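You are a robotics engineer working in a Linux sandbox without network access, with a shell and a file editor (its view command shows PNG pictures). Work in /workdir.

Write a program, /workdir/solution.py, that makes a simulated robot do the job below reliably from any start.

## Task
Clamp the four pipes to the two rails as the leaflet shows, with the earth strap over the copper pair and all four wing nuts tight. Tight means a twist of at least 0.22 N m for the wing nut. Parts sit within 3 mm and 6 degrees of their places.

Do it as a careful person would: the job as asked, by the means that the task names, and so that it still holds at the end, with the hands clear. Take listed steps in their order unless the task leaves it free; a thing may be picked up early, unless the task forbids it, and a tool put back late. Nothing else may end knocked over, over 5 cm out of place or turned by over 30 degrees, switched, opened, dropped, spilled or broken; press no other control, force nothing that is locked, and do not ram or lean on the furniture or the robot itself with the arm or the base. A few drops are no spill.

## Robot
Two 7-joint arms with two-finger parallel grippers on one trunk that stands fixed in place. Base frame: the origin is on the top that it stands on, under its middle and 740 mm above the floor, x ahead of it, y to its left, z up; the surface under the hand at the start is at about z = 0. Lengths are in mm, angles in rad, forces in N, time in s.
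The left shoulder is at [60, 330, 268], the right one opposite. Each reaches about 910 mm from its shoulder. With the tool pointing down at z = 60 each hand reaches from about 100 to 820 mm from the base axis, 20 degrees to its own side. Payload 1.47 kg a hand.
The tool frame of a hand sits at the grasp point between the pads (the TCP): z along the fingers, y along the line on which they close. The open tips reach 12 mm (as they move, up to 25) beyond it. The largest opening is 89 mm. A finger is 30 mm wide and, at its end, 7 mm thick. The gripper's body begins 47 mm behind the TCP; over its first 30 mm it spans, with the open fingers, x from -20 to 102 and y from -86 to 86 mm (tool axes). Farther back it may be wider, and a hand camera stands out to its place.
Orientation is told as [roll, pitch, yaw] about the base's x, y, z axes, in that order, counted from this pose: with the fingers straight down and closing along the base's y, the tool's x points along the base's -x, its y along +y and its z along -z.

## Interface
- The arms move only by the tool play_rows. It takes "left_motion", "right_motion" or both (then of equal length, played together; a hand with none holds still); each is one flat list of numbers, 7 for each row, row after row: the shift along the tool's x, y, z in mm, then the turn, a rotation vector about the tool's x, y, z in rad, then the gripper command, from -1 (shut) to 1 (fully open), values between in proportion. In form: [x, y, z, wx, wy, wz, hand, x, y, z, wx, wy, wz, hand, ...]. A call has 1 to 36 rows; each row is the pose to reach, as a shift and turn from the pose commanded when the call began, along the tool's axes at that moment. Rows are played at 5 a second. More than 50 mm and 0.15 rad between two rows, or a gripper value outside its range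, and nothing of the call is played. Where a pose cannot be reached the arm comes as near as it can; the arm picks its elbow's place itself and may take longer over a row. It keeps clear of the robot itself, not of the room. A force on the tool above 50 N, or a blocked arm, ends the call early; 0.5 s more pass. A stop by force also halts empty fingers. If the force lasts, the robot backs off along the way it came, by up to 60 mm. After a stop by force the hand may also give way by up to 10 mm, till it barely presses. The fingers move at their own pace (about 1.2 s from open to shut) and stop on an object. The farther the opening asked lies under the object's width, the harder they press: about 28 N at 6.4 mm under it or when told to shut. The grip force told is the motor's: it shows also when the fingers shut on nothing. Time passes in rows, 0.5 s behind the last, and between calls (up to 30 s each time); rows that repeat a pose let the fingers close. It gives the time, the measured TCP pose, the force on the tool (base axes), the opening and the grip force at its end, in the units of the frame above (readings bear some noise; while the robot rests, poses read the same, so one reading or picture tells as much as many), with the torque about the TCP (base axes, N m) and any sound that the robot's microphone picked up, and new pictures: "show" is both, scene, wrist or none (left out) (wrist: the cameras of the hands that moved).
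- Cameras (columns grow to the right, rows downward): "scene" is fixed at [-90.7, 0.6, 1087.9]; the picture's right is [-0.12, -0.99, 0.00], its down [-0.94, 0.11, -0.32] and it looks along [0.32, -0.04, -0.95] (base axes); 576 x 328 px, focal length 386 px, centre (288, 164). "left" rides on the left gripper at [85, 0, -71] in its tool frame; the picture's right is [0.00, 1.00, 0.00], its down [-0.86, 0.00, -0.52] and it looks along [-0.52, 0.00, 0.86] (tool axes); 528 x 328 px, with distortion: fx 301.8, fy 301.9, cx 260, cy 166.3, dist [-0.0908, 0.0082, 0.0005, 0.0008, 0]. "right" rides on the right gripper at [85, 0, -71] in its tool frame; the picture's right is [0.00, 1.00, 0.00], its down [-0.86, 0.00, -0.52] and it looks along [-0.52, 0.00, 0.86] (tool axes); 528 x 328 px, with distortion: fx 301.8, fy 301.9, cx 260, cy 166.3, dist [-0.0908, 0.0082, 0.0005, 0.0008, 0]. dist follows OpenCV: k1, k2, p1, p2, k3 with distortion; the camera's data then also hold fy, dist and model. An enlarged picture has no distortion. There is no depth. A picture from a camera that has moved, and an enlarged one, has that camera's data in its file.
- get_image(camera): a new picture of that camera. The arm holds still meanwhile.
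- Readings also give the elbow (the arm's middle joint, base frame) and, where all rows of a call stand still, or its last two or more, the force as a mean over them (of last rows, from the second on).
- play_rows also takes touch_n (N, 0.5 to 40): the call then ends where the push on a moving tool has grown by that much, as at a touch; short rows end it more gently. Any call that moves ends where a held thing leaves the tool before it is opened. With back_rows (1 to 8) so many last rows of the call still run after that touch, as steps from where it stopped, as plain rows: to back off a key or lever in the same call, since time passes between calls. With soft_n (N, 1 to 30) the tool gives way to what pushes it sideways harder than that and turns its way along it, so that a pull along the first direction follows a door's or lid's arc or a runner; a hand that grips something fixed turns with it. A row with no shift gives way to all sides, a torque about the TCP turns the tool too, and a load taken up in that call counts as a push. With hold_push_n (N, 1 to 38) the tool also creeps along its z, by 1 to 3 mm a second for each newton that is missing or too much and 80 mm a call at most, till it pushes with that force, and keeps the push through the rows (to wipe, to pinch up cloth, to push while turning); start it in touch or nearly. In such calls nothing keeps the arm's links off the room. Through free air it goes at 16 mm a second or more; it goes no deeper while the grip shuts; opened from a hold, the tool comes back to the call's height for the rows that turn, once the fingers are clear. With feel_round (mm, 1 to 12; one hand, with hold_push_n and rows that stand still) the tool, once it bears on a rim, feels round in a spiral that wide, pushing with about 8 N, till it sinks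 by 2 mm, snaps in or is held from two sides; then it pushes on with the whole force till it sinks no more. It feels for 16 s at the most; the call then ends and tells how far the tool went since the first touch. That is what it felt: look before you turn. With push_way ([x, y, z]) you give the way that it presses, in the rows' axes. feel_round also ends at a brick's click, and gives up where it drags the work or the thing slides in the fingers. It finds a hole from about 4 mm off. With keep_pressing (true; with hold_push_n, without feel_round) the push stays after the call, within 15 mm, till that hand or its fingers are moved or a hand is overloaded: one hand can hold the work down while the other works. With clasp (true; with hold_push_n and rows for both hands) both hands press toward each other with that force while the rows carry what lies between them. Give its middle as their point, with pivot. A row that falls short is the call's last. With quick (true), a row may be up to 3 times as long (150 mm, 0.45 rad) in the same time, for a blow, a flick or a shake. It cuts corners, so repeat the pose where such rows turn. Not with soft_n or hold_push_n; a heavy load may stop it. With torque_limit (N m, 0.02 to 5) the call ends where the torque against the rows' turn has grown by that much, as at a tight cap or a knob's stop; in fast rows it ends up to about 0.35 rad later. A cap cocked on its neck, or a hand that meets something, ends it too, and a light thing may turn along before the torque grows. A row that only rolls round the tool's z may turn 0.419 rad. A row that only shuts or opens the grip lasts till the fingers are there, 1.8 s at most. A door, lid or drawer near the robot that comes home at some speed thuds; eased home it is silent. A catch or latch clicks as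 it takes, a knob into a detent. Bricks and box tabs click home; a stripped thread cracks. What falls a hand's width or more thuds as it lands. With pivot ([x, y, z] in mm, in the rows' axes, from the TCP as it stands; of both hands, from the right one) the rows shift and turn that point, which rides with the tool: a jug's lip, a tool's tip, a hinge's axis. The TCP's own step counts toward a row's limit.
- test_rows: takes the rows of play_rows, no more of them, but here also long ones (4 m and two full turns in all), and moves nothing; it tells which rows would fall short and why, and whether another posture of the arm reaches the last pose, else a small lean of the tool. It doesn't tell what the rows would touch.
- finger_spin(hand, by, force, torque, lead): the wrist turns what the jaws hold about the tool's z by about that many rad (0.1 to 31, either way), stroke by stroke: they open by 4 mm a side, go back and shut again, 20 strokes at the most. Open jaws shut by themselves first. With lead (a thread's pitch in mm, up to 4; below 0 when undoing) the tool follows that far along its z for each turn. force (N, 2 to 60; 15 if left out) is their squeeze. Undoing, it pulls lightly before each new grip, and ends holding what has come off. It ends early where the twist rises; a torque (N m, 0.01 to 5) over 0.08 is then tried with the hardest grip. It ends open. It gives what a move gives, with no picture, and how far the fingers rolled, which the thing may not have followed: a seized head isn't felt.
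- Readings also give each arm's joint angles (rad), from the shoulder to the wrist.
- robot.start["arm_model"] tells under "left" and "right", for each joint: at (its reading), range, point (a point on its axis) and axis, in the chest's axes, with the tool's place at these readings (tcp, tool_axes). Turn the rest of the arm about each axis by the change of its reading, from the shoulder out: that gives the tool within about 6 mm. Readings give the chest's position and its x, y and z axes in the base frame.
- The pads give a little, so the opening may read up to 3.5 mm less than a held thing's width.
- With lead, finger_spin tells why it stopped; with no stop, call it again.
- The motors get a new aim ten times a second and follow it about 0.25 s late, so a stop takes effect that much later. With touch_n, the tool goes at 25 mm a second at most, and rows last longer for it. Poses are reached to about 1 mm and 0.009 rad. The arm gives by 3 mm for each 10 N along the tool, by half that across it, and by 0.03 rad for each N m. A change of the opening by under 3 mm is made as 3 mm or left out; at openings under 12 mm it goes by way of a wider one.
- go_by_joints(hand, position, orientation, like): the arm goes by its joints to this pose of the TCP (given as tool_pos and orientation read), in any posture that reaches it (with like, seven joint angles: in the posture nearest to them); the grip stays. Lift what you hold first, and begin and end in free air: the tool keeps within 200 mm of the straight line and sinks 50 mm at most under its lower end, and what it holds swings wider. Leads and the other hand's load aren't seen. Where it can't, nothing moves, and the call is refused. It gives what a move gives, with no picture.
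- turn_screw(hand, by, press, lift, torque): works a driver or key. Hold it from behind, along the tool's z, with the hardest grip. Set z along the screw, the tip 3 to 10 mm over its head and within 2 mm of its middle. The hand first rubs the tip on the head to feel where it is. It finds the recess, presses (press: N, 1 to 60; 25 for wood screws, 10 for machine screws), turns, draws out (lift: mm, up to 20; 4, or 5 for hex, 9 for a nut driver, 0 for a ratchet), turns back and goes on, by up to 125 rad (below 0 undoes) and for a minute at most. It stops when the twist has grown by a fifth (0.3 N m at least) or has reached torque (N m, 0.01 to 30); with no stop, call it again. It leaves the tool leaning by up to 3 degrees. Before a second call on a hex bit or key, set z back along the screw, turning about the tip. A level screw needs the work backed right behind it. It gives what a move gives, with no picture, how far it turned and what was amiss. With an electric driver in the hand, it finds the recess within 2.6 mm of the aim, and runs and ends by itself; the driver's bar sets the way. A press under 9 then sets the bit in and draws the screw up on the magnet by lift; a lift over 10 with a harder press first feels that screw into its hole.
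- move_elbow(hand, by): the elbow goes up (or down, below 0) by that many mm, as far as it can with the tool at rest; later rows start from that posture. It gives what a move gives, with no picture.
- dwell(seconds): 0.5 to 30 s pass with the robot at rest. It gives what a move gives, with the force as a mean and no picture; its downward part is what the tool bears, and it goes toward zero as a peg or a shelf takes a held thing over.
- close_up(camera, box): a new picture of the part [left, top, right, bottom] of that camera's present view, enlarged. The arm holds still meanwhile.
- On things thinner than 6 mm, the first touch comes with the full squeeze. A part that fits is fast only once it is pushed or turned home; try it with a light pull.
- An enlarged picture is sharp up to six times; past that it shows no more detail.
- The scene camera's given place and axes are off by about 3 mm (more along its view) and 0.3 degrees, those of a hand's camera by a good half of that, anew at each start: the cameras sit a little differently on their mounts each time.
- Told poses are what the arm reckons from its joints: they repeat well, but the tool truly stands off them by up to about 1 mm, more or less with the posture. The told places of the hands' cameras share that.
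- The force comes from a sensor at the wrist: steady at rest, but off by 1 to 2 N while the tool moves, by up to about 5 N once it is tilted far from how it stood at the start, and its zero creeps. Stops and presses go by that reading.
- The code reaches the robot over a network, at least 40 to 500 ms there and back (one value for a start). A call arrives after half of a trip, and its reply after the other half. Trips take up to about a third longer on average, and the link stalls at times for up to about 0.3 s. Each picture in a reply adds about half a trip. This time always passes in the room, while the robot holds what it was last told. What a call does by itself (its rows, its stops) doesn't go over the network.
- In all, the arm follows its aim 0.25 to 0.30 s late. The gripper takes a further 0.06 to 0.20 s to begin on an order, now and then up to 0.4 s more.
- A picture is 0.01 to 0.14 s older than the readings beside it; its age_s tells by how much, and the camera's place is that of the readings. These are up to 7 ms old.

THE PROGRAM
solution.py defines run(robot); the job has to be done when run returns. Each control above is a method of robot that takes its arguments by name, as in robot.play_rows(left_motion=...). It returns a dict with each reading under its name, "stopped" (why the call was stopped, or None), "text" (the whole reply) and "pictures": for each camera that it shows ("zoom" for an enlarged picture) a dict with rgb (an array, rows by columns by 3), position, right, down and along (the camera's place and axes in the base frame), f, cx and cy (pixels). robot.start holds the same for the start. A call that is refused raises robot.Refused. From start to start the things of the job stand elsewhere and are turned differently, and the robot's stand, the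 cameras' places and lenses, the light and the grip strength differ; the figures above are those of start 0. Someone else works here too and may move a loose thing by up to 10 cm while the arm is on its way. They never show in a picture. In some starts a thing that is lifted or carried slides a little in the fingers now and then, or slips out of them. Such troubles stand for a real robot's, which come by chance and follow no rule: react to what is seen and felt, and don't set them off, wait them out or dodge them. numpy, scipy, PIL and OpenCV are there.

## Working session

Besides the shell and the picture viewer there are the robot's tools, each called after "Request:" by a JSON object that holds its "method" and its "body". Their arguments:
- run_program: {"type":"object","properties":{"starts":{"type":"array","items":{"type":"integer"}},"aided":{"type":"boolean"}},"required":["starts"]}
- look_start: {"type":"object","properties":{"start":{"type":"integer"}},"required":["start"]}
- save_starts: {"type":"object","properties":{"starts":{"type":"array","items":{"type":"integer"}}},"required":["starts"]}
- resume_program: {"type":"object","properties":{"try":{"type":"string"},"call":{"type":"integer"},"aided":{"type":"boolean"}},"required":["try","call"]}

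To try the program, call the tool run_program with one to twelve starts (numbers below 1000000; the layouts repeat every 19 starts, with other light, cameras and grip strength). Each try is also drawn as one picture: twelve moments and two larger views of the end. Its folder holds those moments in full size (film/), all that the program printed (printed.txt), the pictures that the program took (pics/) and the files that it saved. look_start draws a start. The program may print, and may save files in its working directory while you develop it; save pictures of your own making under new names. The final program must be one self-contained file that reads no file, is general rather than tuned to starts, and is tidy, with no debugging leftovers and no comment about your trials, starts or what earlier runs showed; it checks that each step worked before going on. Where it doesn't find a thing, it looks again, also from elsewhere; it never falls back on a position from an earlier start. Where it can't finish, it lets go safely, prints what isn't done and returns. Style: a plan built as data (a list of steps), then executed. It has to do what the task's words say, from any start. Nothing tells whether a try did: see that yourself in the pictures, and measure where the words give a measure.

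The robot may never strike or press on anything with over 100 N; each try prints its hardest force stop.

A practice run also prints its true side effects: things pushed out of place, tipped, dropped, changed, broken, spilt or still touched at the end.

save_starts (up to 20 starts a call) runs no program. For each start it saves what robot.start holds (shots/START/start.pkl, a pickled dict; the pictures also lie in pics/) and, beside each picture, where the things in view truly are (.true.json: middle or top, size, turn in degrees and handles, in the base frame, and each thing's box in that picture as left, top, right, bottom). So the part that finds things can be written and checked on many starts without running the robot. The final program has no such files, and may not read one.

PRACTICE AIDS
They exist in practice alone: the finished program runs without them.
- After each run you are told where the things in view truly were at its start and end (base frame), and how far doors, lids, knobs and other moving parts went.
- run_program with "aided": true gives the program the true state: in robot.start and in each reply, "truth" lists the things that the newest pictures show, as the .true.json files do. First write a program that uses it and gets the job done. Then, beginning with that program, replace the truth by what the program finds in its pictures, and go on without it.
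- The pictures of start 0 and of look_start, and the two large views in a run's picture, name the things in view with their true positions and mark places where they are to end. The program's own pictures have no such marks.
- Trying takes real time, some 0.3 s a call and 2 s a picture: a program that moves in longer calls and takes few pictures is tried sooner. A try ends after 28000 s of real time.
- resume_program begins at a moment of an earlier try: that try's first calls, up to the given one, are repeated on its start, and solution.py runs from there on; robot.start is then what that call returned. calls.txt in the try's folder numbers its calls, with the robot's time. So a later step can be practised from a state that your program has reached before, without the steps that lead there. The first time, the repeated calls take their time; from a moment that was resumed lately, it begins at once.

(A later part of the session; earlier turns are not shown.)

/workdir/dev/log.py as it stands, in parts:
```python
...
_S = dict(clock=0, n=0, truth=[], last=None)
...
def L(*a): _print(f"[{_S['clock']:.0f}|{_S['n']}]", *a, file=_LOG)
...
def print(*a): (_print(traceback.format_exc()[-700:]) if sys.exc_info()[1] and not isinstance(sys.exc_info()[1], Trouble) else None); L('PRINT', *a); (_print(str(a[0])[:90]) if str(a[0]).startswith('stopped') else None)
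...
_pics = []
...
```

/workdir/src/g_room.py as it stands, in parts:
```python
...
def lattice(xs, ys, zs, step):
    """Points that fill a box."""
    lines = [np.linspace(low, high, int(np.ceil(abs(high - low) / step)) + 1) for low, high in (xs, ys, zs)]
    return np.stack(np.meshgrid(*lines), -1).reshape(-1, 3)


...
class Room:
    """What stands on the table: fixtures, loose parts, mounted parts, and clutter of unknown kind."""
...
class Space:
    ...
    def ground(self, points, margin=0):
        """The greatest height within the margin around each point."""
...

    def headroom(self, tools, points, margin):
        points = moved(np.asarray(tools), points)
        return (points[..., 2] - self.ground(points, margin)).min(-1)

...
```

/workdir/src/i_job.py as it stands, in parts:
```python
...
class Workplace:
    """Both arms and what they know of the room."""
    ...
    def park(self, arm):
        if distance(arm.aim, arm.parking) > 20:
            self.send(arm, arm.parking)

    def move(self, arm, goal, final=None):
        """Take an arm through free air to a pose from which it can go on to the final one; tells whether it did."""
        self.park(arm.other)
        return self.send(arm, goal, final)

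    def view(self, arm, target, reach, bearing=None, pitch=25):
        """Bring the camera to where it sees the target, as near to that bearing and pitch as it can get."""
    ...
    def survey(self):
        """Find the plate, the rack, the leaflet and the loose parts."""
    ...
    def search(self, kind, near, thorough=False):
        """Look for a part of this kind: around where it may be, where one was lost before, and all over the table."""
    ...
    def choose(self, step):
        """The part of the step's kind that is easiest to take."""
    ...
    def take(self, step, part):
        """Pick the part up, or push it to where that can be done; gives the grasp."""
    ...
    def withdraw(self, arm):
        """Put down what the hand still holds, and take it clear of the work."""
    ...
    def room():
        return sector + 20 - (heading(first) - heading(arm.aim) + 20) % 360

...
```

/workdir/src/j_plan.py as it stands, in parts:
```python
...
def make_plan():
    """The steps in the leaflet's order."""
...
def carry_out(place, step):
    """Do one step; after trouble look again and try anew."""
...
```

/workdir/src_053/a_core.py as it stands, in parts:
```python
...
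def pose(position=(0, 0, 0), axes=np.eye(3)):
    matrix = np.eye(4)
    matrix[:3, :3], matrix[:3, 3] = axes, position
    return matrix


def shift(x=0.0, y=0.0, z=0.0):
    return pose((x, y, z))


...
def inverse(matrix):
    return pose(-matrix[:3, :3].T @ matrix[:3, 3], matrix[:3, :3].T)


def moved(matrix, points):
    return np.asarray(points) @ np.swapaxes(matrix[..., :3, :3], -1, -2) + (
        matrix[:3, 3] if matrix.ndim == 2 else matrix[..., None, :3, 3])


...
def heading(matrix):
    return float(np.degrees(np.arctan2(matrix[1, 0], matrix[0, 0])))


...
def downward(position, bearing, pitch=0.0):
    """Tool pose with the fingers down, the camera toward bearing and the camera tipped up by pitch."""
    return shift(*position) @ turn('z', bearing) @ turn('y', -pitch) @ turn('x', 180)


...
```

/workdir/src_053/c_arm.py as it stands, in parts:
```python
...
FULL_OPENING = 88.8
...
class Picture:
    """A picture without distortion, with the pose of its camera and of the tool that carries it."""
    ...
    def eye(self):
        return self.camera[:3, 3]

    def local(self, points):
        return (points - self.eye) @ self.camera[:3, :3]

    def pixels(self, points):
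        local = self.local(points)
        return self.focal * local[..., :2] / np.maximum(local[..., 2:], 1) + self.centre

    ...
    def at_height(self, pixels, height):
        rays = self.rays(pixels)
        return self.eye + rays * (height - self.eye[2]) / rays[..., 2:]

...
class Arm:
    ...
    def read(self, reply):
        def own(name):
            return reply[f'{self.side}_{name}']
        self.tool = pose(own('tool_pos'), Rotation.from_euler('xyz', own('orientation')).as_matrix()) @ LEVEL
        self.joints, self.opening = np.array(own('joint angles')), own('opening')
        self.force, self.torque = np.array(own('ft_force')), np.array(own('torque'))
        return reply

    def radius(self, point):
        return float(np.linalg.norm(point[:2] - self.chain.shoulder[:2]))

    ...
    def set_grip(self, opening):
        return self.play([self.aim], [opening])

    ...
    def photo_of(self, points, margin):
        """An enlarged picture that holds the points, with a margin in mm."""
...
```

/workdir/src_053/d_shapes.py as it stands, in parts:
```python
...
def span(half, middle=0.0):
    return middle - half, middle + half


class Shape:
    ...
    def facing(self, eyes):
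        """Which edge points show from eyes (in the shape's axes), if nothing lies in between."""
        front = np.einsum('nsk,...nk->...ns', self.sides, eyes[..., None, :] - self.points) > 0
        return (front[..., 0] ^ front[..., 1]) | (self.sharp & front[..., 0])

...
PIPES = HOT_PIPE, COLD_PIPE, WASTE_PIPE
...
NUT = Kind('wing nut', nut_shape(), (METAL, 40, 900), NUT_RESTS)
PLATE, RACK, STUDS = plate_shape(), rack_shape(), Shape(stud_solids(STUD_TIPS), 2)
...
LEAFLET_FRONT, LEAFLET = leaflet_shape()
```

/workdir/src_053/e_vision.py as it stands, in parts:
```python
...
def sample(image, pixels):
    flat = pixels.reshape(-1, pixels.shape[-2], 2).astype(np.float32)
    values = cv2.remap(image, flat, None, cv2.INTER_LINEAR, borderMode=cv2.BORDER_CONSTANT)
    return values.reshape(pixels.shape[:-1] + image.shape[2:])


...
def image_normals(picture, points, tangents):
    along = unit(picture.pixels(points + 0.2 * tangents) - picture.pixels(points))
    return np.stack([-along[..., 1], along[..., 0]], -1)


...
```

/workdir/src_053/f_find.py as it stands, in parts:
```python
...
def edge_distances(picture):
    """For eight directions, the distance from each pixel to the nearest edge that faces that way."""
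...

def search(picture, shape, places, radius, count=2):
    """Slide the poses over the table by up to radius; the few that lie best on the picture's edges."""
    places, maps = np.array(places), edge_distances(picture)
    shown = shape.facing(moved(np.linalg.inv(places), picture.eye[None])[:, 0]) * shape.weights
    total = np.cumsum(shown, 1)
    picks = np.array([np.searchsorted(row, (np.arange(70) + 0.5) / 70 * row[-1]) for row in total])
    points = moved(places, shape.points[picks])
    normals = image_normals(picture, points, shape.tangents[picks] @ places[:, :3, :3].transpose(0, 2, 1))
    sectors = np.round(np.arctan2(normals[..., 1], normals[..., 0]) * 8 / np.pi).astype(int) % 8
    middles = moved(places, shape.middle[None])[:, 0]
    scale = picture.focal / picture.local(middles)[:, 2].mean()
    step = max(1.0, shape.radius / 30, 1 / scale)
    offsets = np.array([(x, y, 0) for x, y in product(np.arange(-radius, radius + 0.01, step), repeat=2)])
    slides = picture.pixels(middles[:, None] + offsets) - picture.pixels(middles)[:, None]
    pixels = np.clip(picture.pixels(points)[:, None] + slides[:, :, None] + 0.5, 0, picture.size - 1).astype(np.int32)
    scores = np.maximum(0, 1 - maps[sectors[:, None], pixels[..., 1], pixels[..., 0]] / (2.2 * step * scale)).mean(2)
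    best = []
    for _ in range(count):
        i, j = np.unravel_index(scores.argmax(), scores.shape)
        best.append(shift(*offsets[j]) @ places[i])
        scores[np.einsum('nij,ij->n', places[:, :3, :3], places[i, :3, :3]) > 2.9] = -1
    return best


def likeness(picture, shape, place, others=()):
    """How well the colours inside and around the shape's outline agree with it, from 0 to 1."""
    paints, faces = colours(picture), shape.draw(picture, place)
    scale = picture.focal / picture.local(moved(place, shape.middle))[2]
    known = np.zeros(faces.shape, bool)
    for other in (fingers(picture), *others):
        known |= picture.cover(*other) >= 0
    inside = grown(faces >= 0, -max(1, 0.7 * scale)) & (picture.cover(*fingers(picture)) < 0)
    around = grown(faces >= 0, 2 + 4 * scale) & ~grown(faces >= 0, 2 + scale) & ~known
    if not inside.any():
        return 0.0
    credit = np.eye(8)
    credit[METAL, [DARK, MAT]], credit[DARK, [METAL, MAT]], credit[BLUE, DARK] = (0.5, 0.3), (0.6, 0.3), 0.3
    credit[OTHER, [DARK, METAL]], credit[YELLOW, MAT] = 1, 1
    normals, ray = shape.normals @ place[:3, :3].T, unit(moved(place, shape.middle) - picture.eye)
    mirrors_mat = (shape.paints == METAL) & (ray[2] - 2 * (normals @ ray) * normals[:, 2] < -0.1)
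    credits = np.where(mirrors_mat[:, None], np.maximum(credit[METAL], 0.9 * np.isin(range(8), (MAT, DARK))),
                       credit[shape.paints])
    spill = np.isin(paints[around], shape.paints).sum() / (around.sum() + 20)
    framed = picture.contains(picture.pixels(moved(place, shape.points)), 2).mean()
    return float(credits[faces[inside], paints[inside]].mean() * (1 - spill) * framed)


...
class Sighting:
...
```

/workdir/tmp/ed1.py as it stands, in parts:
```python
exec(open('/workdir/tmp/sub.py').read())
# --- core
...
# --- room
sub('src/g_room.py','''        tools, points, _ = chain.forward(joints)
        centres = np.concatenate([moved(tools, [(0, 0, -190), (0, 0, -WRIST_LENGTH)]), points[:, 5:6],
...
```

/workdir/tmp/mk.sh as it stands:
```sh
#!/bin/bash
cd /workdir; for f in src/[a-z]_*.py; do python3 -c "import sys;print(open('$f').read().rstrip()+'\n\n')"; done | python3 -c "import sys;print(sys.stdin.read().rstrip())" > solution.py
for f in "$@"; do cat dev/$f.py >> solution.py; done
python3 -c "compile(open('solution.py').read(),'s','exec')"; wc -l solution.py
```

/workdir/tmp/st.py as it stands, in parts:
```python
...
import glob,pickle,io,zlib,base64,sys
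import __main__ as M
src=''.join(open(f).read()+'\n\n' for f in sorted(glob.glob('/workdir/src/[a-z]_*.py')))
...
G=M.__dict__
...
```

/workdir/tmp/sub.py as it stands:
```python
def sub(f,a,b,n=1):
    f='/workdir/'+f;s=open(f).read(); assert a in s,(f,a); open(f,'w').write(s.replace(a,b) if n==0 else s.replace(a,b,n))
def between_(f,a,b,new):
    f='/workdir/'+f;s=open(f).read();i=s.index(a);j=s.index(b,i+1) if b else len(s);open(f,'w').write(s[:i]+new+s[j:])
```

View /workdir/tmp/a.png

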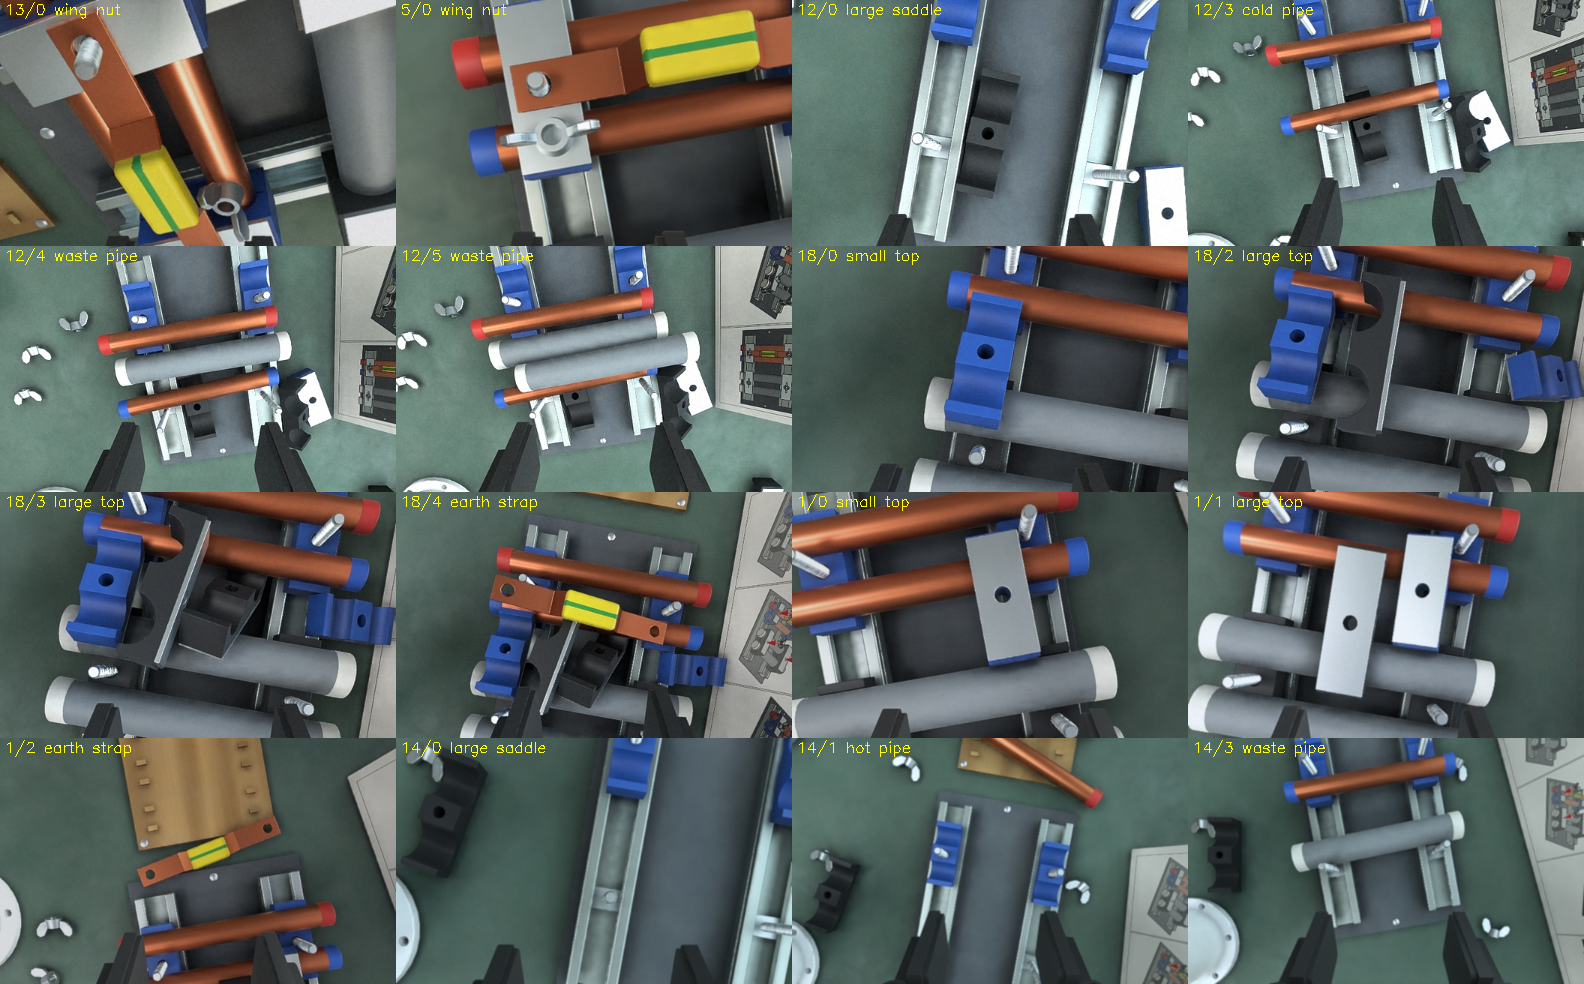

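```bash
cd /workdir; cat > dev/e18.py <<'EOF'
# dataset of parts dropped on the plate, seen with the views of the recovery
import random
def drop(place,step,rnd):
    for _ in range(8):
        place.refused=[]
        try: g=place.take(step,place.choose(step))
        except Missing as m: place.search(m.kind,m.near); continue
        except Trouble: continue
        if g.arm.load: break
    arm=g.arm; plate=place.room.fixtures[-1][1]
    for _ in range(20):
        p=moved(plate,(rnd.uniform(-85,85),rnd.uniform(-120,120),rnd.uniform(135,165)))
        if place.move(arm,downward(p,rnd.uniform(-180,180))): break
    arm.load=None; arm.set_grip(min(88,arm.opening+25)); L('PRINT dropped',step.kind.name,moved(inverse(plate),p))
    return p
def _run(robot):
    rnd=random.Random(str(robot.start['left_joint angles'])+str(robot.start['pictures']['scene']['position']))
    plan=make_plan(); place=Workplace(robot,[s.kind for s in plan if s.fetch]); place.survey()
    first,count=STAGES[rnd.randrange(len(STAGES))]; L('PRINT stage',first)
    for step in plan[:first]: carry_out(place,step); print('done:',step.name)
    steps=[s for s in plan[first:] if s.fetch][:count]; drops=[]
    for step in steps:
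        try: drops.append((step.kind.name,drop(place,step,rnd)))
        except Trouble as t:
            print('trouble',t)
            for arm in place.arms: place.withdraw(arm)
    plate=place.room.fixtures[-1][1]; regions=[]
    for x,y in product((-55,55),(-115,0,115)):
        spot=moved(plate,(x,y,40)); views=[]
        for arm in sorted(place.arms,key=lambda arm:abs(arm.radius(spot)-400)):
            arm.set_grip(FULL_OPENING)
            for bearing,pitch in ((0,0),(90,15),(180,0),(270,15)):
                if place.view(arm,spot,300,heading(plate)+bearing,pitch):
                    arm.photo_of(spot[None],60+max(s.kind.shape.radius for s in steps)); views.append(dict(_pics[-1],truth=_S['truth']))
            if len(views)>2: break
        regions.append(dict(spot=spot,views=views))
    pickle.dump(dict(drops=drops,regions=regions,fix=[p for _,p in place.room.fixtures],mounted=[(p.kind.name,p.place) for p in place.room.mounted],loose=[(p.kind.name,p.place) for p in place.room.loose]),open('data.pkl','wb'))
    for arm in place.arms: place.park(arm)
STAGES=[(14,4)]
KEEP=False
EOF
tmp/mk.sh log e18
```

```text
2427 solution.py
```

Request:
{"method": "run_program", "body": {"starts": [2,3,5,7,8,18], "aided": true}}

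```text
start 2: the program ran to its end; ended at 775 s after 613 calls; force stops 0; side effects: none; picture: runs/057_start2/film.png
truly, at the start (base frame, mm): small clamp saddle middle [153.0, 9.0, 11.0], turned 77.0 degrees; small clamp top middle [540.0, -45.0, 11.0], turned -38.0 degrees; hot copper pipe middle [340.0, 403.0, 17.0], turned -90.0 degrees; small clamp saddle middle [219.0, -183.0, 11.0], turned -22.0 degrees; small clamp top middle [286.0, -32.0, 11.0], turned 51.0 degrees; cold copper pipe middle [340.0, 453.0, 17.0], turned -90.0 degrees; large clamp saddle middle [441.0, -56.0, 14.0], turned 108.0 degrees; large clamp top middle [610.0, -132.0, 13.0], turned -8.0 degrees; waste pipe middle [340.0, 508.0, 22.0], turned -90.0 degrees; large clamp saddle middle [309.0, -302.0, 14.0], turned -31.0 degrees; large clamp top middle [426.0, -242.0, 13.0], turned 120.0 degrees; waste pipe middle [340.0, 569.0, 22.0], turned -90.0 degrees; earth strap middle [141.0, 485.0, 10.0], turned -66.0 degrees; wing nut middle [170.0, 112.0, 7.0], turned 152.0 degrees; wing nut middle [109.0, 167.0, 7.0], turned 28.0 degrees; wing nut middle [191.0, 257.0, 7.0], turned -173.0 degrees
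truly, at the end (base frame, mm): small clamp saddle middle [275.0, 252.0, 32.0], turned 90.0 degrees; small clamp top middle [275.0, 252.0, 54.0], turned 90.0 degrees; hot copper pipe middle [339.0, 273.0, 43.0], turned -90.0 degrees; small clamp saddle middle [405.0, 253.0, 32.0], turned -90.0 degrees; small clamp top middle [406.0, 253.0, 54.0], turned 90.0 degrees; cold copper pipe middle [340.0, 231.0, 43.0], turned -90.0 degrees; large clamp saddle middle [275.0, 134.0, 35.0], turned 90.0 degrees; large clamp top middle [405.0, 135.0, 61.0], turned 90.0 degrees; waste pipe middle [340.0, 160.0, 48.0], turned -90.0 degrees; large clamp saddle middle [405.0, 135.0, 35.0], turned 90.0 degrees; large clamp top middle [275.0, 134.0, 61.0], turned -90.0 degrees; waste pipe middle [340.0, 108.0, 48.0], turned -90.0 degrees; earth strap middle [341.0, 253.0, 74.0], turned -180.0 degrees; wing nut middle [303.0, 361.0, 12.0], turned -93.0 degrees; wing nut middle [523.0, 95.0, 11.0], turned 170.0 degrees; wing nut middle [344.0, 209.0, 11.0], turned -127.0 degrees
end 774.9 603

start 3: the program ran to its end; ended at 1004 s after 709 calls; force stops 0; side effects: none; picture: runs/057_start3/film.png
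truly, at the start (base frame, mm): small clamp saddle middle [361.0, -427.0, 11.0], turned -91.0 degrees; small clamp top middle [106.0, -33.0, 11.0], turned 27.0 degrees; hot copper pipe middle [340.0, 203.0, 17.0], turned -90.0 degrees; small clamp saddle middle [178.0, -170.0, 11.0], turned -100.0 degrees; small clamp top middle [474.0, -243.0, 11.0], turned -82.0 degrees; cold copper pipe middle [340.0, 253.0, 17.0], turned -90.0 degrees; large clamp saddle middle [208.0, -319.0, 14.0], turned 15.0 degrees; large clamp top middle [543.0, -322.0, 13.0], turned -77.0 degrees; waste pipe middle [340.0, 308.0, 22.0], turned -90.0 degrees; large clamp saddle middle [179.0, -456.0, 14.0], turned 165.0 degrees; large clamp top middle [439.0, -400.0, 13.0], turned 132.0 degrees; waste pipe middle [340.0, 369.0, 22.0], turned -90.0 degrees; earth strap middle [72.0, 144.0, 10.0], turned -104.0 degrees; wing nut middle [309.0, 151.0, 7.0], turned -65.0 degrees; wing nut middle [444.0, 159.0, 7.0], turned 16.0 degrees; wing nut middle [199.0, -78.0, 7.0], turned -53.0 degrees
truly, at the end (base frame, mm): small clamp saddle middle [275.0, 52.0, 32.0], turned 90.0 degrees; small clamp top middle [406.0, 52.0, 54.0], turned 90.0 degrees; hot copper pipe middle [339.0, 73.0, 43.0], turned -90.0 degrees; small clamp top middle [274.0, 52.0, 54.0], turned -90.0 degrees; cold copper pipe middle [339.0, 31.0, 43.0], turned -90.0 degrees; large clamp top middle [275.0, -66.0, 61.0], turned 90.0 degrees; waste pipe middle [340.0, -92.0, 48.0], turned -90.0 degrees; large clamp top middle [405.0, -66.0, 61.0], turned -90.0 degrees; waste pipe middle [340.0, -40.0, 48.0], turned -90.0 degrees; earth strap middle [341.0, 53.0, 74.0], turned -179.0 degrees; wing nut middle [315.0,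 -170.0, 7.0], turned 160.0 degrees; wing nut middle [408.0, 134.0, 14.0], turned 85.0 degrees; wing nut middle [349.0, -9.0, 15.0], turned 50.0 degrees; lock bolt middle [212.0, -766.0, 32.0], turned -90.0 degrees; short splice rail middle [265.0, -900.0, 23.0], turned -93.0 degrees; connector channel middle [170.0, -985.0, 12.0], turned -92.0 degrees
end 1004.2 703

start 5: the program ran to its end; ended at 1085 s after 756 calls; force stops 0; side effects: none; picture: runs/057_start5/film.png
truly, at the start (base frame, mm): small clamp saddle middle [94.0, 88.0, 11.0], turned 179.0 degrees; small clamp top middle [143.0, -33.0, 11.0], turned -49.0 degrees; hot copper pipe middle [340.0, 303.0, 17.0], turned -90.0 degrees; small clamp saddle middle [238.0, -129.0, 11.0], turned -36.0 degrees; small clamp top middle [614.0, -203.0, 11.0], turned -65.0 degrees; cold copper pipe middle [340.0, 353.0, 17.0], turned -90.0 degrees; large clamp saddle middle [103.0, -153.0, 14.0], turned -60.0 degrees; large clamp top middle [380.0, -107.0, 13.0], turned 170.0 degrees; waste pipe middle [340.0, 408.0, 22.0], turned -90.0 degrees; large clamp saddle middle [251.0, -381.0, 14.0], turned -97.0 degrees; large clamp top middle [407.0, -324.0, 13.0], turned 108.0 degrees; waste pipe middle [340.0, 469.0, 22.0], turned -90.0 degrees; earth strap middle [150.0, 248.0, 10.0], turned -4.0 degrees; wing nut middle [35.0, 176.0, 7.0], turned -54.0 degrees; wing nut middle [135.0, 175.0, 7.0], turned 30.0 degrees; wing nut middle [447.0, 4.0, 7.0], turned -2.0 degrees
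truly, at the end (base frame, mm): small clamp top middle [276.0, 152.0, 54.0], turned -90.0 degrees; hot copper pipe middle [338.0, 173.0, 43.0], turned -90.0 degrees; small clamp saddle middle [275.0, 152.0, 32.0], turned 90.0 degrees; small clamp top middle [405.0, 153.0, 54.0], turned 90.0 degrees; cold copper pipe middle [338.0, 131.0, 43.0], turned -90.0 degrees; large clamp saddle middle [275.0, 33.0, 35.0], turned -90.0 degrees; large clamp top middle [276.0, 33.0, 61.0], turned 91.0 degrees; waste pipe middle [339.0, 8.0, 48.0], turned -89.0 degrees; large clamp saddle middle [405.0, 35.0, 35.0], turned 90.0 degrees; large clamp top middle [406.0, 35.0, 61.0], turned -90.0 degrees; waste pipe middle [339.0, 60.0, 48.0], turned -89.0 degrees; earth strap middle [340.0, 153.0, 74.0], turned -180.0 degrees; wing nut middle [286.0, -91.0, 11.0], turned -75.0 degrees; wing nut middle [368.0, 116.0, 11.0], turned -81.0 degrees; wing nut middle [277.0, 69.0, 85.0], turned -29.0 degrees; wing nut middle [310.0, 296.0, 12.0], turned 102.0 degrees
end 1084.7 750

start 7: the program ran to its end; ended at 1015 s after 601 calls; force stops 0; side effects: none; picture: runs/057_start7/film.png
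truly, at the start (base frame, mm): small clamp saddle middle [112.0, -30.0, 11.0], turned 10.0 degrees; small clamp top middle [395.0, -168.0, 11.0], turned 168.0 degrees; hot copper pipe middle [340.0, 303.0, 17.0], turned -90.0 degrees; small clamp saddle middle [523.0, -280.0, 11.0], turned -125.0 degrees; small clamp top middle [440.0, -98.0, 11.0], turned -151.0 degrees; cold copper pipe middle [340.0, 353.0, 17.0], turned -90.0 degrees; large clamp saddle middle [233.0, -318.0, 14.0], turned -91.0 degrees; large clamp top middle [297.0, -244.0, 13.0], turned 99.0 degrees; waste pipe middle [340.0, 408.0, 22.0], turned -90.0 degrees; large clamp saddle middle [149.0, -141.0, 14.0], turned 99.0 degrees; large clamp top middle [404.0, -266.0, 13.0], turned 23.0 degrees; waste pipe middle [340.0, 469.0, 22.0], turned -90.0 degrees; earth strap middle [171.0, 489.0, 10.0], turned 73.0 degrees; wing nut middle [166.0, 364.0, 7.0], turned 126.0 degrees; wing nut middle [290.0, -111.0, 7.0], turned 130.0 degrees; wing nut middle [129.0, 39.0, 7.0], turned 33.0 degrees
truly, at the end (base frame, mm): small clamp saddle middle [405.0, 152.0, 32.0], turned 90.0 degrees; small clamp top middle [274.0, 152.0, 54.0], turned -90.0 degrees; hot copper pipe middle [340.0, 173.0, 43.0], turned -90.0 degrees; small clamp saddle middle [275.0, 152.0, 32.0], turned 90.0 degrees; small clamp top middle [405.0, 152.0, 54.0], turned 90.0 degrees; cold copper pipe middle [339.0, 131.0, 43.0], turned -90.0 degrees; large clamp saddle middle [406.0, 34.0, 35.0], turned -90.0 degrees; large clamp top middle [405.0, 34.0, 61.0], turned 90.0 degrees; waste pipe middle [340.0, 60.0, 48.0], turned -90.0 degrees; large clamp saddle middle [275.0, 35.0, 35.0], turned 90.0 degrees; large clamp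 top middle [275.0, 35.0, 61.0], turned 90.0 degrees; waste pipe middle [339.0, 8.0, 48.0], turned -90.0 degrees; earth strap middle [339.0, 152.0, 74.0], turned -1.0 degrees; wing nut middle [142.0, 152.0, 6.0], turned -130.0 degrees; wing nut middle [330.0, 124.0, 10.0], turned 108.0 degrees; wing nut middle [351.0, 99.0, 15.0], turned 98.0 degrees
end 1015.3 601

start 8: the program ran to its end; ended at 990 s after 638 calls; force stops 0; side effects: none; picture: runs/057_start8/film.png
truly, at the start (base frame, mm): small clamp saddle middle [196.0, -202.0, 11.0], turned -94.0 degrees; small clamp top middle [281.0, -536.0, 11.0], turned 137.0 degrees; hot copper pipe middle [340.0, 103.0, 17.0], turned -90.0 degrees; small clamp saddle middle [421.0, -578.0, 11.0], turned 156.0 degrees; small clamp top middle [450.0, -301.0, 11.0], turned -29.0 degrees; cold copper pipe middle [340.0, 153.0, 17.0], turned -90.0 degrees; large clamp saddle middle [220.0, -391.0, 14.0], turned 154.0 degrees; large clamp top middle [327.0, -359.0, 13.0], turned -75.0 degrees; waste pipe middle [340.0, 208.0, 22.0], turned -90.0 degrees; large clamp saddle middle [582.0, -450.0, 14.0], turned 40.0 degrees; large clamp top middle [415.0, -409.0, 13.0], turned -99.0 degrees; waste pipe middle [340.0, 269.0, 22.0], turned -90.0 degrees; earth strap middle [124.0, 112.0, 10.0], turned 136.0 degrees; wing nut middle [42.0, -230.0, 7.0], turned -128.0 degrees; leaflet middle [641.0, -96.0, 133.0], turned -90.0 degrees; lock bolt middle [278.0, -814.0, 32.0], turned -90.0 degrees
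truly, at the end (base frame, mm): small clamp top middle [405.0, -47.0, 54.0], turned -90.0 degrees; hot copper pipe middle [340.0, -26.0, 43.0], turned -90.0 degrees; small clamp saddle middle [275.0, -47.0, 32.0], turned -90.0 degrees; small clamp top middle [275.0, -47.0, 54.0], turned 90.0 degrees; cold copper pipe middle [340.0, -68.0, 43.0], turned -90.0 degrees; large clamp top middle [276.0, -167.0, 61.0], turned 90.0 degrees; waste pipe middle [342.0, -140.0, 48.0], turned -89.0 degrees; large clamp saddle middle [276.0, -167.0, 35.0], turned 90.0 degrees; large clamp top middle [405.0, -165.0, 61.0], turned 90.0 degrees; waste pipe middle [341.0, -192.0, 48.0], turned -89.0 degrees; earth strap middle [340.0, -47.0, 74.0], turned 0.0 degrees; wing nut middle [42.0, -230.0, 7.0], turned -128.0 degrees; wing nut middle [365.0, -184.0, 15.0], turned -169.0 degrees; lock bolt middle [212.0, -866.0, 32.0], turned -90.0 degrees; lock bolt middle [212.0, -814.0, 32.0], turned -90.0 degrees; lock bolt middle [278.0, -866.0, 32.0], turned -90.0 degrees
end 989.7 627

start 18: the program ran to its end; ended at 1023 s after 648 calls; force stops 0; side effects: none; picture: runs/057_start18/film.png
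truly, at the start (base frame, mm): small clamp saddle middle [80.0, -181.0, 11.0], turned -139.0 degrees; small clamp top middle [367.0, -466.0, 11.0], turned 119.0 degrees; hot copper pipe middle [340.0, 3.0, 17.0], turned -90.0 degrees; small clamp saddle middle [212.0, -173.0, 11.0], turned 66.0 degrees; small clamp top middle [484.0, -654.0, 11.0], turned -87.0 degrees; cold copper pipe middle [340.0, 53.0, 17.0], turned -90.0 degrees; large clamp saddle middle [274.0, -531.0, 14.0], turned 104.0 degrees; large clamp top middle [522.0, -549.0, 13.0], turned 97.0 degrees; waste pipe middle [340.0, 108.0, 22.0], turned -90.0 degrees; large clamp saddle middle [226.0, -406.0, 14.0], turned -45.0 degrees; large clamp top middle [366.0, -603.0, 13.0], turned 153.0 degrees; waste pipe middle [340.0, 169.0, 22.0], turned -90.0 degrees; earth strap middle [74.0, 149.0, 10.0], turned 106.0 degrees; wing nut middle [194.0, -90.0, 7.0], turned -22.0 degrees; wing nut middle [267.0, -44.0, 7.0], turned 169.0 degrees; wing nut middle [36.0, -464.0, 7.0], turned 143.0 degrees
truly, at the end (base frame, mm): small clamp saddle middle [276.0, -148.0, 32.0], turned 90.0 degrees; small clamp top middle [405.0, -148.0, 54.0], turned -90.0 degrees; hot copper pipe middle [340.0, -127.0, 43.0], turned -90.0 degrees; small clamp top middle [275.0, -148.0, 54.0], turned 90.0 degrees; cold copper pipe middle [340.0, -169.0, 43.0], turned -90.0 degrees; large clamp saddle middle [275.0, -266.0, 35.0], turned -90.0 degrees; large clamp top middle [275.0, -266.0, 61.0], turned -90.0 degrees; waste pipe middle [340.0, -240.0, 48.0], turned -90.0 degrees; large clamp top middle [406.0, -266.0, 61.0], turned -90.0 degrees; waste pipe middle [340.0, -292.0, 48.0], turned -90.0 degrees; earth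 strap middle [340.0, -148.0, 74.0], turned 180.0 degrees; wing nut middle [323.0, -265.0, 51.0], turned 0.0 degrees; wing nut middle [324.0, -203.0, 10.0], turned -27.0 degrees; lock bolt middle [212.0, -914.0, 32.0], turned -90.0 degrees; lock bolt middle [212.0, -966.0, 32.0], turned -90.0 degrees; lock bolt middle [278.0, -914.0, 32.0], turned -90.0 degrees
end 1023.1 645
```

```bash
cd /workdir/tmp; cat > ds3.py <<'EOF'
from st import *
KINDS={k.name:k for k in G.values() if isinstance(k,Kind)}
def load(run):
    d=pickle.load(open(f'/workdir/runs/{run}/data.pkl','rb'))
    room=Room([(60,330,268),(60,-330,268)]); room.fixtures+=list(zip((RACK,LEAFLET,PLATE),d['fix'][3:])); room.clutter*=0
    room.mounted=[Sighting(KINDS[k],p,1) for k,p in d['mounted']]; room.loose=[Sighting(KINDS[k],p,q) for k,p,q in ((k,p,.4) for k,p in d['loose'])]
    truth={}
    for r in d['regions']:
        r['pics']=[Picture(v['pic'],v['opening'],v['mount']) for v in r['views']]
        for v in r['views']:
            for t in v['truth']: truth[t['name'],tuple(np.round(np.array(t['centre'])/4))]=t
    return d,room,list(truth.values())
if __name__=='__main__':
  ims=[]
  for s in (2,3,5,7,8,18):
    d,room,truth=load(f'057_start{s}'); pl=room.fixtures[-1][1]
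    print(s,[moved(inverse(pl),p).round()[:2].tolist() for k,p in d['drops']],[len(r['views']) for r in d['regions']])
    for t in truth:
        if t['name']=='wing nut':
            c=np.array(t['centre'],float); l=moved(inverse(pl),c); print('   ',l.round(),t['yaw'],t['tilt'])
            if abs(l[0])<110 and abs(l[1])<165:
                r=min(d['regions'],key=lambda r:np.linalg.norm((r['spot']-c)[:2])); row=[]
                for p in r['pics'][:4]:
                    u,v=p.pixels(c); row.append(cv2.getRectSubPix(p.rgb,(130,130),(float(u),float(v))))
                im=np.hstack(row+[row[0]*0]*(4-len(row))).copy(); cv2.putText(im,f'{s} {l.round()}',(2,12),0,.4,(255,255,0)); ims.append(im)
  ims+=[ims[0]*0]*(-len(ims)%3)
  cv2.imwrite('a.png',np.vstack([np.hstack(ims[i:i+3]) for i in range(0,len(ims),3)])[...,::-1])
EOF
python3 ds3.py
```

```text
2 [[80.0, -80.0], [-31.0, 96.0], [1.0, 69.0], [57.0, 5.0]] [4, 4, 4, 4, 4, 4]
    [-38. 170.  12.] -93.0 9
    [128.  -5.   6.] -151.0 114
    [182. -96.  11.] 170.0 0
3 [[24.0, 11.0], [69.0, 95.0], [-44.0, -110.0], [48.0, -74.0]] [4, 4, 4, 4, 4, 4]
    [ 17. -40.  11.] -15.0 100
    [ -26. -160.    7.] 160.0 120
    [ 69. 144.  14.] 85.0 168
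5 [[-39.0, 113.0], [-57.0, -24.0], [-39.0, 20.0], [43.0, -118.0]] [4, 4, 4, 4, 4, 4]
    [ -55. -180.   11.] -75.0 0
    [28. 27. 11.] -81.0 100
    [-63. -20.  85.] -29.0 0
    [-29. 207.  12.] 102.0 114
7 [[4.0, 20.0], [-35.0, 50.0], [-42.0, -76.0], [-82.0, -2.0]] [4, 4, 4, 4, 4, 4]
    [-198.   62.    7.] -130.0 114
    [-10.  34.  11.] 108.0 114
    [  7. -66.  11.] 174.0 114
8 [[42.0, 113.0], [36.0, -57.0], [-33.0, -12.0], [47.0, 21.0]] [4, 4, 4, 4, 4, 4]
    [-298. -122.    7.] -128.0 100
    [-18.  32.  10.] 154.0 114
    [15. 14. 10.] -174.0 114
    [ 25. -75.  15.] -169.0 0
18 [[-20.0, -80.0], [73.0, -60.0], [33.0, -34.0], [24.0, -38.0]] [4, 4, 4, 4, 4, 4]
    [-17. -55.  51.] 0.0 69
    [119. -86.   6.] -100.0 114
    [-16.   7.  10.] -27.0 114
```

View /workdir/tmp/a.png

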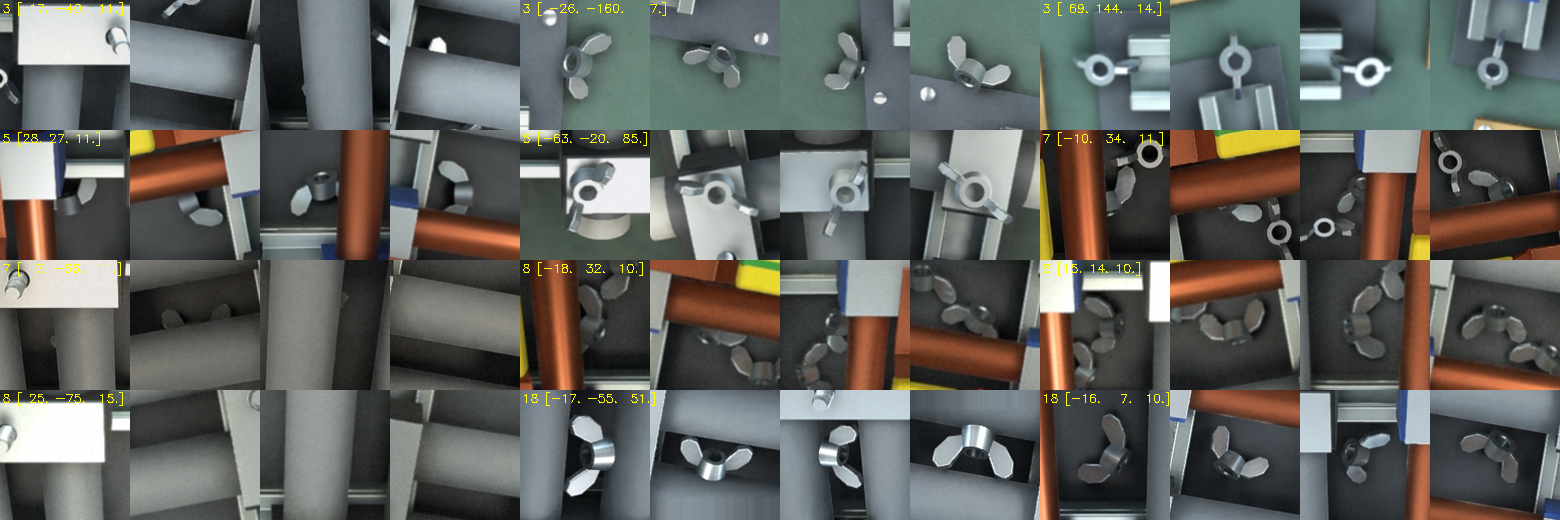

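```bash
cd /workdir; cat > tmp/e.py <<'EOF'
exec(open('/workdir/tmp/sub.py').read())
f='src/f_find.py'
between_(f,'def search(picture, shape, places, radius, count=2):','''    middles = moved(places''','''def templates(picture, shape, places, count):
    """So many outline points of the shape in each pose, and which way their edges face in the picture."""
    shown = shape.facing(moved(np.linalg.inv(places), picture.eye[None])[:, 0]) * shape.weights
    picks = np.array([np.searchsorted(row, (np.arange(count) + 0.5) / count * row[-1]) for row in np.cumsum(shown, 1)])
    points = moved(places, shape.points[picks])
    normals = image_normals(picture, points, shape.tangents[picks] @ places[:, :3, :3].transpose(0, 2, 1))
    return points, np.round(np.arctan2(normals[..., 1], normals[..., 0]) * 8 / np.pi).astype(int) % 8


def search(picture, shape, places, radius, count=2):
    """Slide the poses over the table by up to radius; the few that lie best on the picture's edges."""
    places, maps = np.array(places), edge_distances(picture)
    points, sectors = templates(picture, shape, places, 70)
''')
sub(f,'''def likeness(''','''HEAP_REACH = 60


def search_heap(pictures, kind, spot, space):
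    """Poses, in any turn and at any height around the spot, that lie best on the edges in several pictures."""
    shape, spacing = kind.shape, np.clip(340 / kind.shape.radius, 3.5, 18)
    step = np.clip(shape.radius / 20, 1.7, 4)
    angles = list(product(np.arange(0, 360, 18 if kind not in PIPES else 360), 1.4 * spacing * np.arange(-3, 4),
                          np.arange(0, 180, spacing)))
    turns = np.array([pose(axes=axes) for axes in Rotation.from_euler('xyz', angles, degrees=True).as_matrix()])
    turns = turns @ shift(*-shape.middle)
    half, rim, thin = int(HEAP_REACH / step), int(1.3 * shape.radius / step), (shape.high - shape.low).min() / 2
    line = step * np.arange(-half - rim, half + rim + 1)
    grid = spot + np.dstack([*np.meshgrid(line, line, indexing='ij'), np.zeros((len(line),) * 2)])
    inner, stencils, found = grid[rim:-rim, rim:-rim], [], []
    for picture in pictures:
        points, sectors = templates(picture, shape, shift(*spot) @ turns, 42)
        cells = np.round((picture.at_height(picture.pixels(points), spot[2]) - spot)[..., :2] / step).astype(int)
        stencils.append(np.dstack([sectors, np.clip(cells, -rim, rim) + rim]).transpose(1, 2, 0))
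    for level in range(12, 100, 20):
        scores = []
        for picture, stencil in zip(pictures, stencils):
            pixels = picture.pixels(raised_points(grid, level - spot[2]))
            gaps = np.array([sample(layer + 1, pixels) for layer in edge_distances(picture)]) - 1
            near = np.clip(6.5 - 6 * gaps * picture.local(spot)[2] / picture.focal / (1.7 * step), 0, 6) * (gaps >= 0)
            windows = np.lib.stride_tricks.sliding_window_view(near.astype(np.uint8), inner.shape[:2], (1, 2))
            scores.append(sum(windows[sector, i, j] for sector, i, j in stencil))
        for height in level + np.arange(-8, 9, 4):
            slants = [np.round((spot - p.eye)[:2] * (level - height) / (p.eye[2] - height) / step) for p in pictures]
            total = sum(np.roll(score, slant.astype(int), (1, 2)).astype(np.int16) for score, slant in zip(scores, slants))
            best = total.max(0) * (height > space.lowest(inner, 24) + thin - 6) * (
                height < space.ground(inner, 0.8 * shape.radius) + thin + 14)
            for i, j in np.argwhere((best == cv2.dilate(best.astype(np.int16), np.ones((7, 7)))) & (best > 0)):
                found.append((best[i, j], shift(*inner[i, j, :2], height) @ turns[total[:, i, j].argmax()]))
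    return sorted(found, key=lambda option: -option[0])


def raised_points(points, height):
    return points + (0, 0, height)


def likeness(''')
sub('src/g_room.py','''    def headroom(self''','''    def lowest(self, points, margin):
        return np.min([self.ground(points + offset) for offset in lattice(span(margin), span(margin), (0, 0), 8)], 0)

    def headroom(self''')
EOF
python3 tmp/e.py; cd tmp; cat > t23.py <<'EOF'
from ds3 import *
import time
extra={2:[(344,209,11)],3:[(349,-9,15)],7:[(351,99,15)]}
for s in (2,3,5,7,8,18):
    d,room,truth=load(f'057_start{s}'); pl=room.fixtures[-1][1]; room.loose=[]
    nuts=[np.array(t['centre'],float) for t in truth if t['name']=='wing nut']+[np.array(e,float) for e in extra.get(s,[])]
    space=room.space()
    for r in d['regions']:
        t=time.time(); F=search_heap(r['pics'],NUT,r['spot'],space); t=time.time()-t
        mids=np.array([moved(p,NUT.shape.middle) for _,p in F]); out=[]
        for c in nuts:
            if np.abs(c-r['spot'])[:2].max()<62:
                near=np.flatnonzero(np.linalg.norm(mids-c,axis=1)<7); out.append(f"{moved(inverse(pl),c).round()} rank {near[:1]} sc {[F[i][0] for i in near[:1]]}")
        print(s,moved(inverse(pl),r['spot']).round()[:2],f'{t:.1f}s',len(F),'best',F[0][0],moved(inverse(pl),mids[0]).round(),F[30][0],'|',' | '.join(out),flush=True)
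EOF
python3 t23.py
```

```text
2 [ -55. -115.] 3.1s 654 best 537 [ -79. -120.   12.] 445 | 
2 [-55.   0.] 3.2s 1222 best 603 [ 5. 19. 12.] 430 | [ 3. 18. 11.] rank [0] sc [np.int16(603)]
2 [-55. 115.] 3.1s 703 best 715 [-36. 171.  12.] 424 | [-38. 170.  12.] rank [0] sc [np.int16(715)]
2 [  55. -115.] 3.1s 721 best 520 [  53. -120.    8.] 427 | 
2 [55.  0.] 3.0s 1275 best 677 [ 4. 19. 12.] 429 | [ 3. 18. 11.] rank [0] sc [np.int16(677)]
2 [ 55. 115.] 3.0s 721 best 450 [ 79. 120.  12.] 400 | 
3 [ -55. -115.] 2.9s 675 best 722 [ -26. -159.    8.] 436 | [ -26. -160.    7.] rank [0] sc [np.int16(722)]
3 [-55.  -0.] 2.7s 1238 best 481 [-67.  14.  36.] 420 | 
3 [-55. 115.] 2.8s 858 best 472 [-52. 120.  12.] 408 | 
3 [  55. -115.] 2.5s 746 best 482 [  52. -118.   16.] 424 | 
3 [55.  0.] 2.3s 1190 best 661 [ 9.  2. 16.] 398 | [ 17. -40.  11.] rank [] sc [] | [ 9.  1. 15.] rank [0] sc [np.int16(661)]
3 [ 55. 115.] 2.3s 721 best 610 [ 69. 144.  12.] 436 | [ 69. 144.  14.] rank [0] sc [np.int16(610)]
5 [ -55. -115.] 2.8s 696 best 497 [ -79. -117.   16.] 421 | 
5 [-55.   0.] 2.8s 1076 best 590 [-62. -19.  84.] 458 | [-63. -20.  85.] rank [0] sc [np.int16(590)]
5 [-55. 115.] 3.0s 824 best 484 [-52. 120.  12.] 431 | 
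5 [  55. -115.] 2.4s 725 best 497 [  53. -118.    8.] 405 | 
5 [55.  0.] 2.6s 1145 best 576 [28. 26.  8.] 422 | [28. 27. 11.] rank [0] sc [np.int16(576)]
5 [ 55. 115.] 2.4s 846 best 486 [ 81. 120.  12.] 427 | 
7 [ -55. -115.] 2.3s 703 best 488 [ -45. -118.   17.] 445 | [  7. -66.  11.] rank [] sc []
7 [-55.   0.] 2.4s 1158 best 496 [-18.  31.  17.] 456 | [-10.  34.  11.] rank [2] sc [np.int16(491)]
7 [-55. 115.] 2.5s 733 best 501 [-52. 120.  13.] 429 | 
7 [  55. -115.] 2.5s 760 best 465 [  53. -120.   17.] 394 | [  7. -66.  11.] rank [] sc []
7 [55.  0.] 2.6s 1155 best 677 [11. 10. 17.] 433 | [11.  9. 16.] rank [0] sc [np.int16(677)]
7 [ 55. 115.] 2.5s 777 best 454 [ 79. 120.  13.] 422 | 
8 [ -55. -115.] 2.6s 777 best 490 [ -77. -120.    8.] 403 | 
8 [-55.   0.] 2.7s 1202 best 482 [ 4. 19. 12.] 432 | [-18.  32.  10.] rank [4] sc [np.int16(466)]
8 [-55. 115.] 2.6s 759 best 455 [-53. 118.  16.] 405 | 
8 [  55. -115.] 2.6s 794 best 500 [  53. -120.    8.] 396 | [ 25. -75.  15.] rank [] sc []
8 [55.  0.] 3.1s 1204 best 697 [14. 15. 12.] 415 | [15. 14. 10.] rank [0] sc [np.int16(697)]
8 [ 55. 115.] 2.7s 733 best 483 [ 77. 120.   8.] 426 | 
18 [ -55. -115.] 2.7s 599 best 686 [-18. -57.  52.] 467 | [-17. -55.  51.] rank [0] sc [np.int16(686)]
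18 [-55.  -0.] 2.8s 1056 best 709 [-18. -56.  52.] 456 | [-17. -55.  51.] rank [0] sc [np.int16(709)] | [-16.   7.  10.] rank [2] sc [np.int16(684)]
18 [-55. 115.] 2.8s 720 best 492 [-72. 120.   4.] 434 | 
18 [  55. -115.] 2.4s 795 best 563 [ 31. -56.  68.] 455 | 
18 [55.  0.] 2.3s 1191 best 558 [ 28. -54.  60.] 438 | 
18 [ 55. 115.] 2.5s 768 best 465 [ 52. 120.  16.] 425 | 
```

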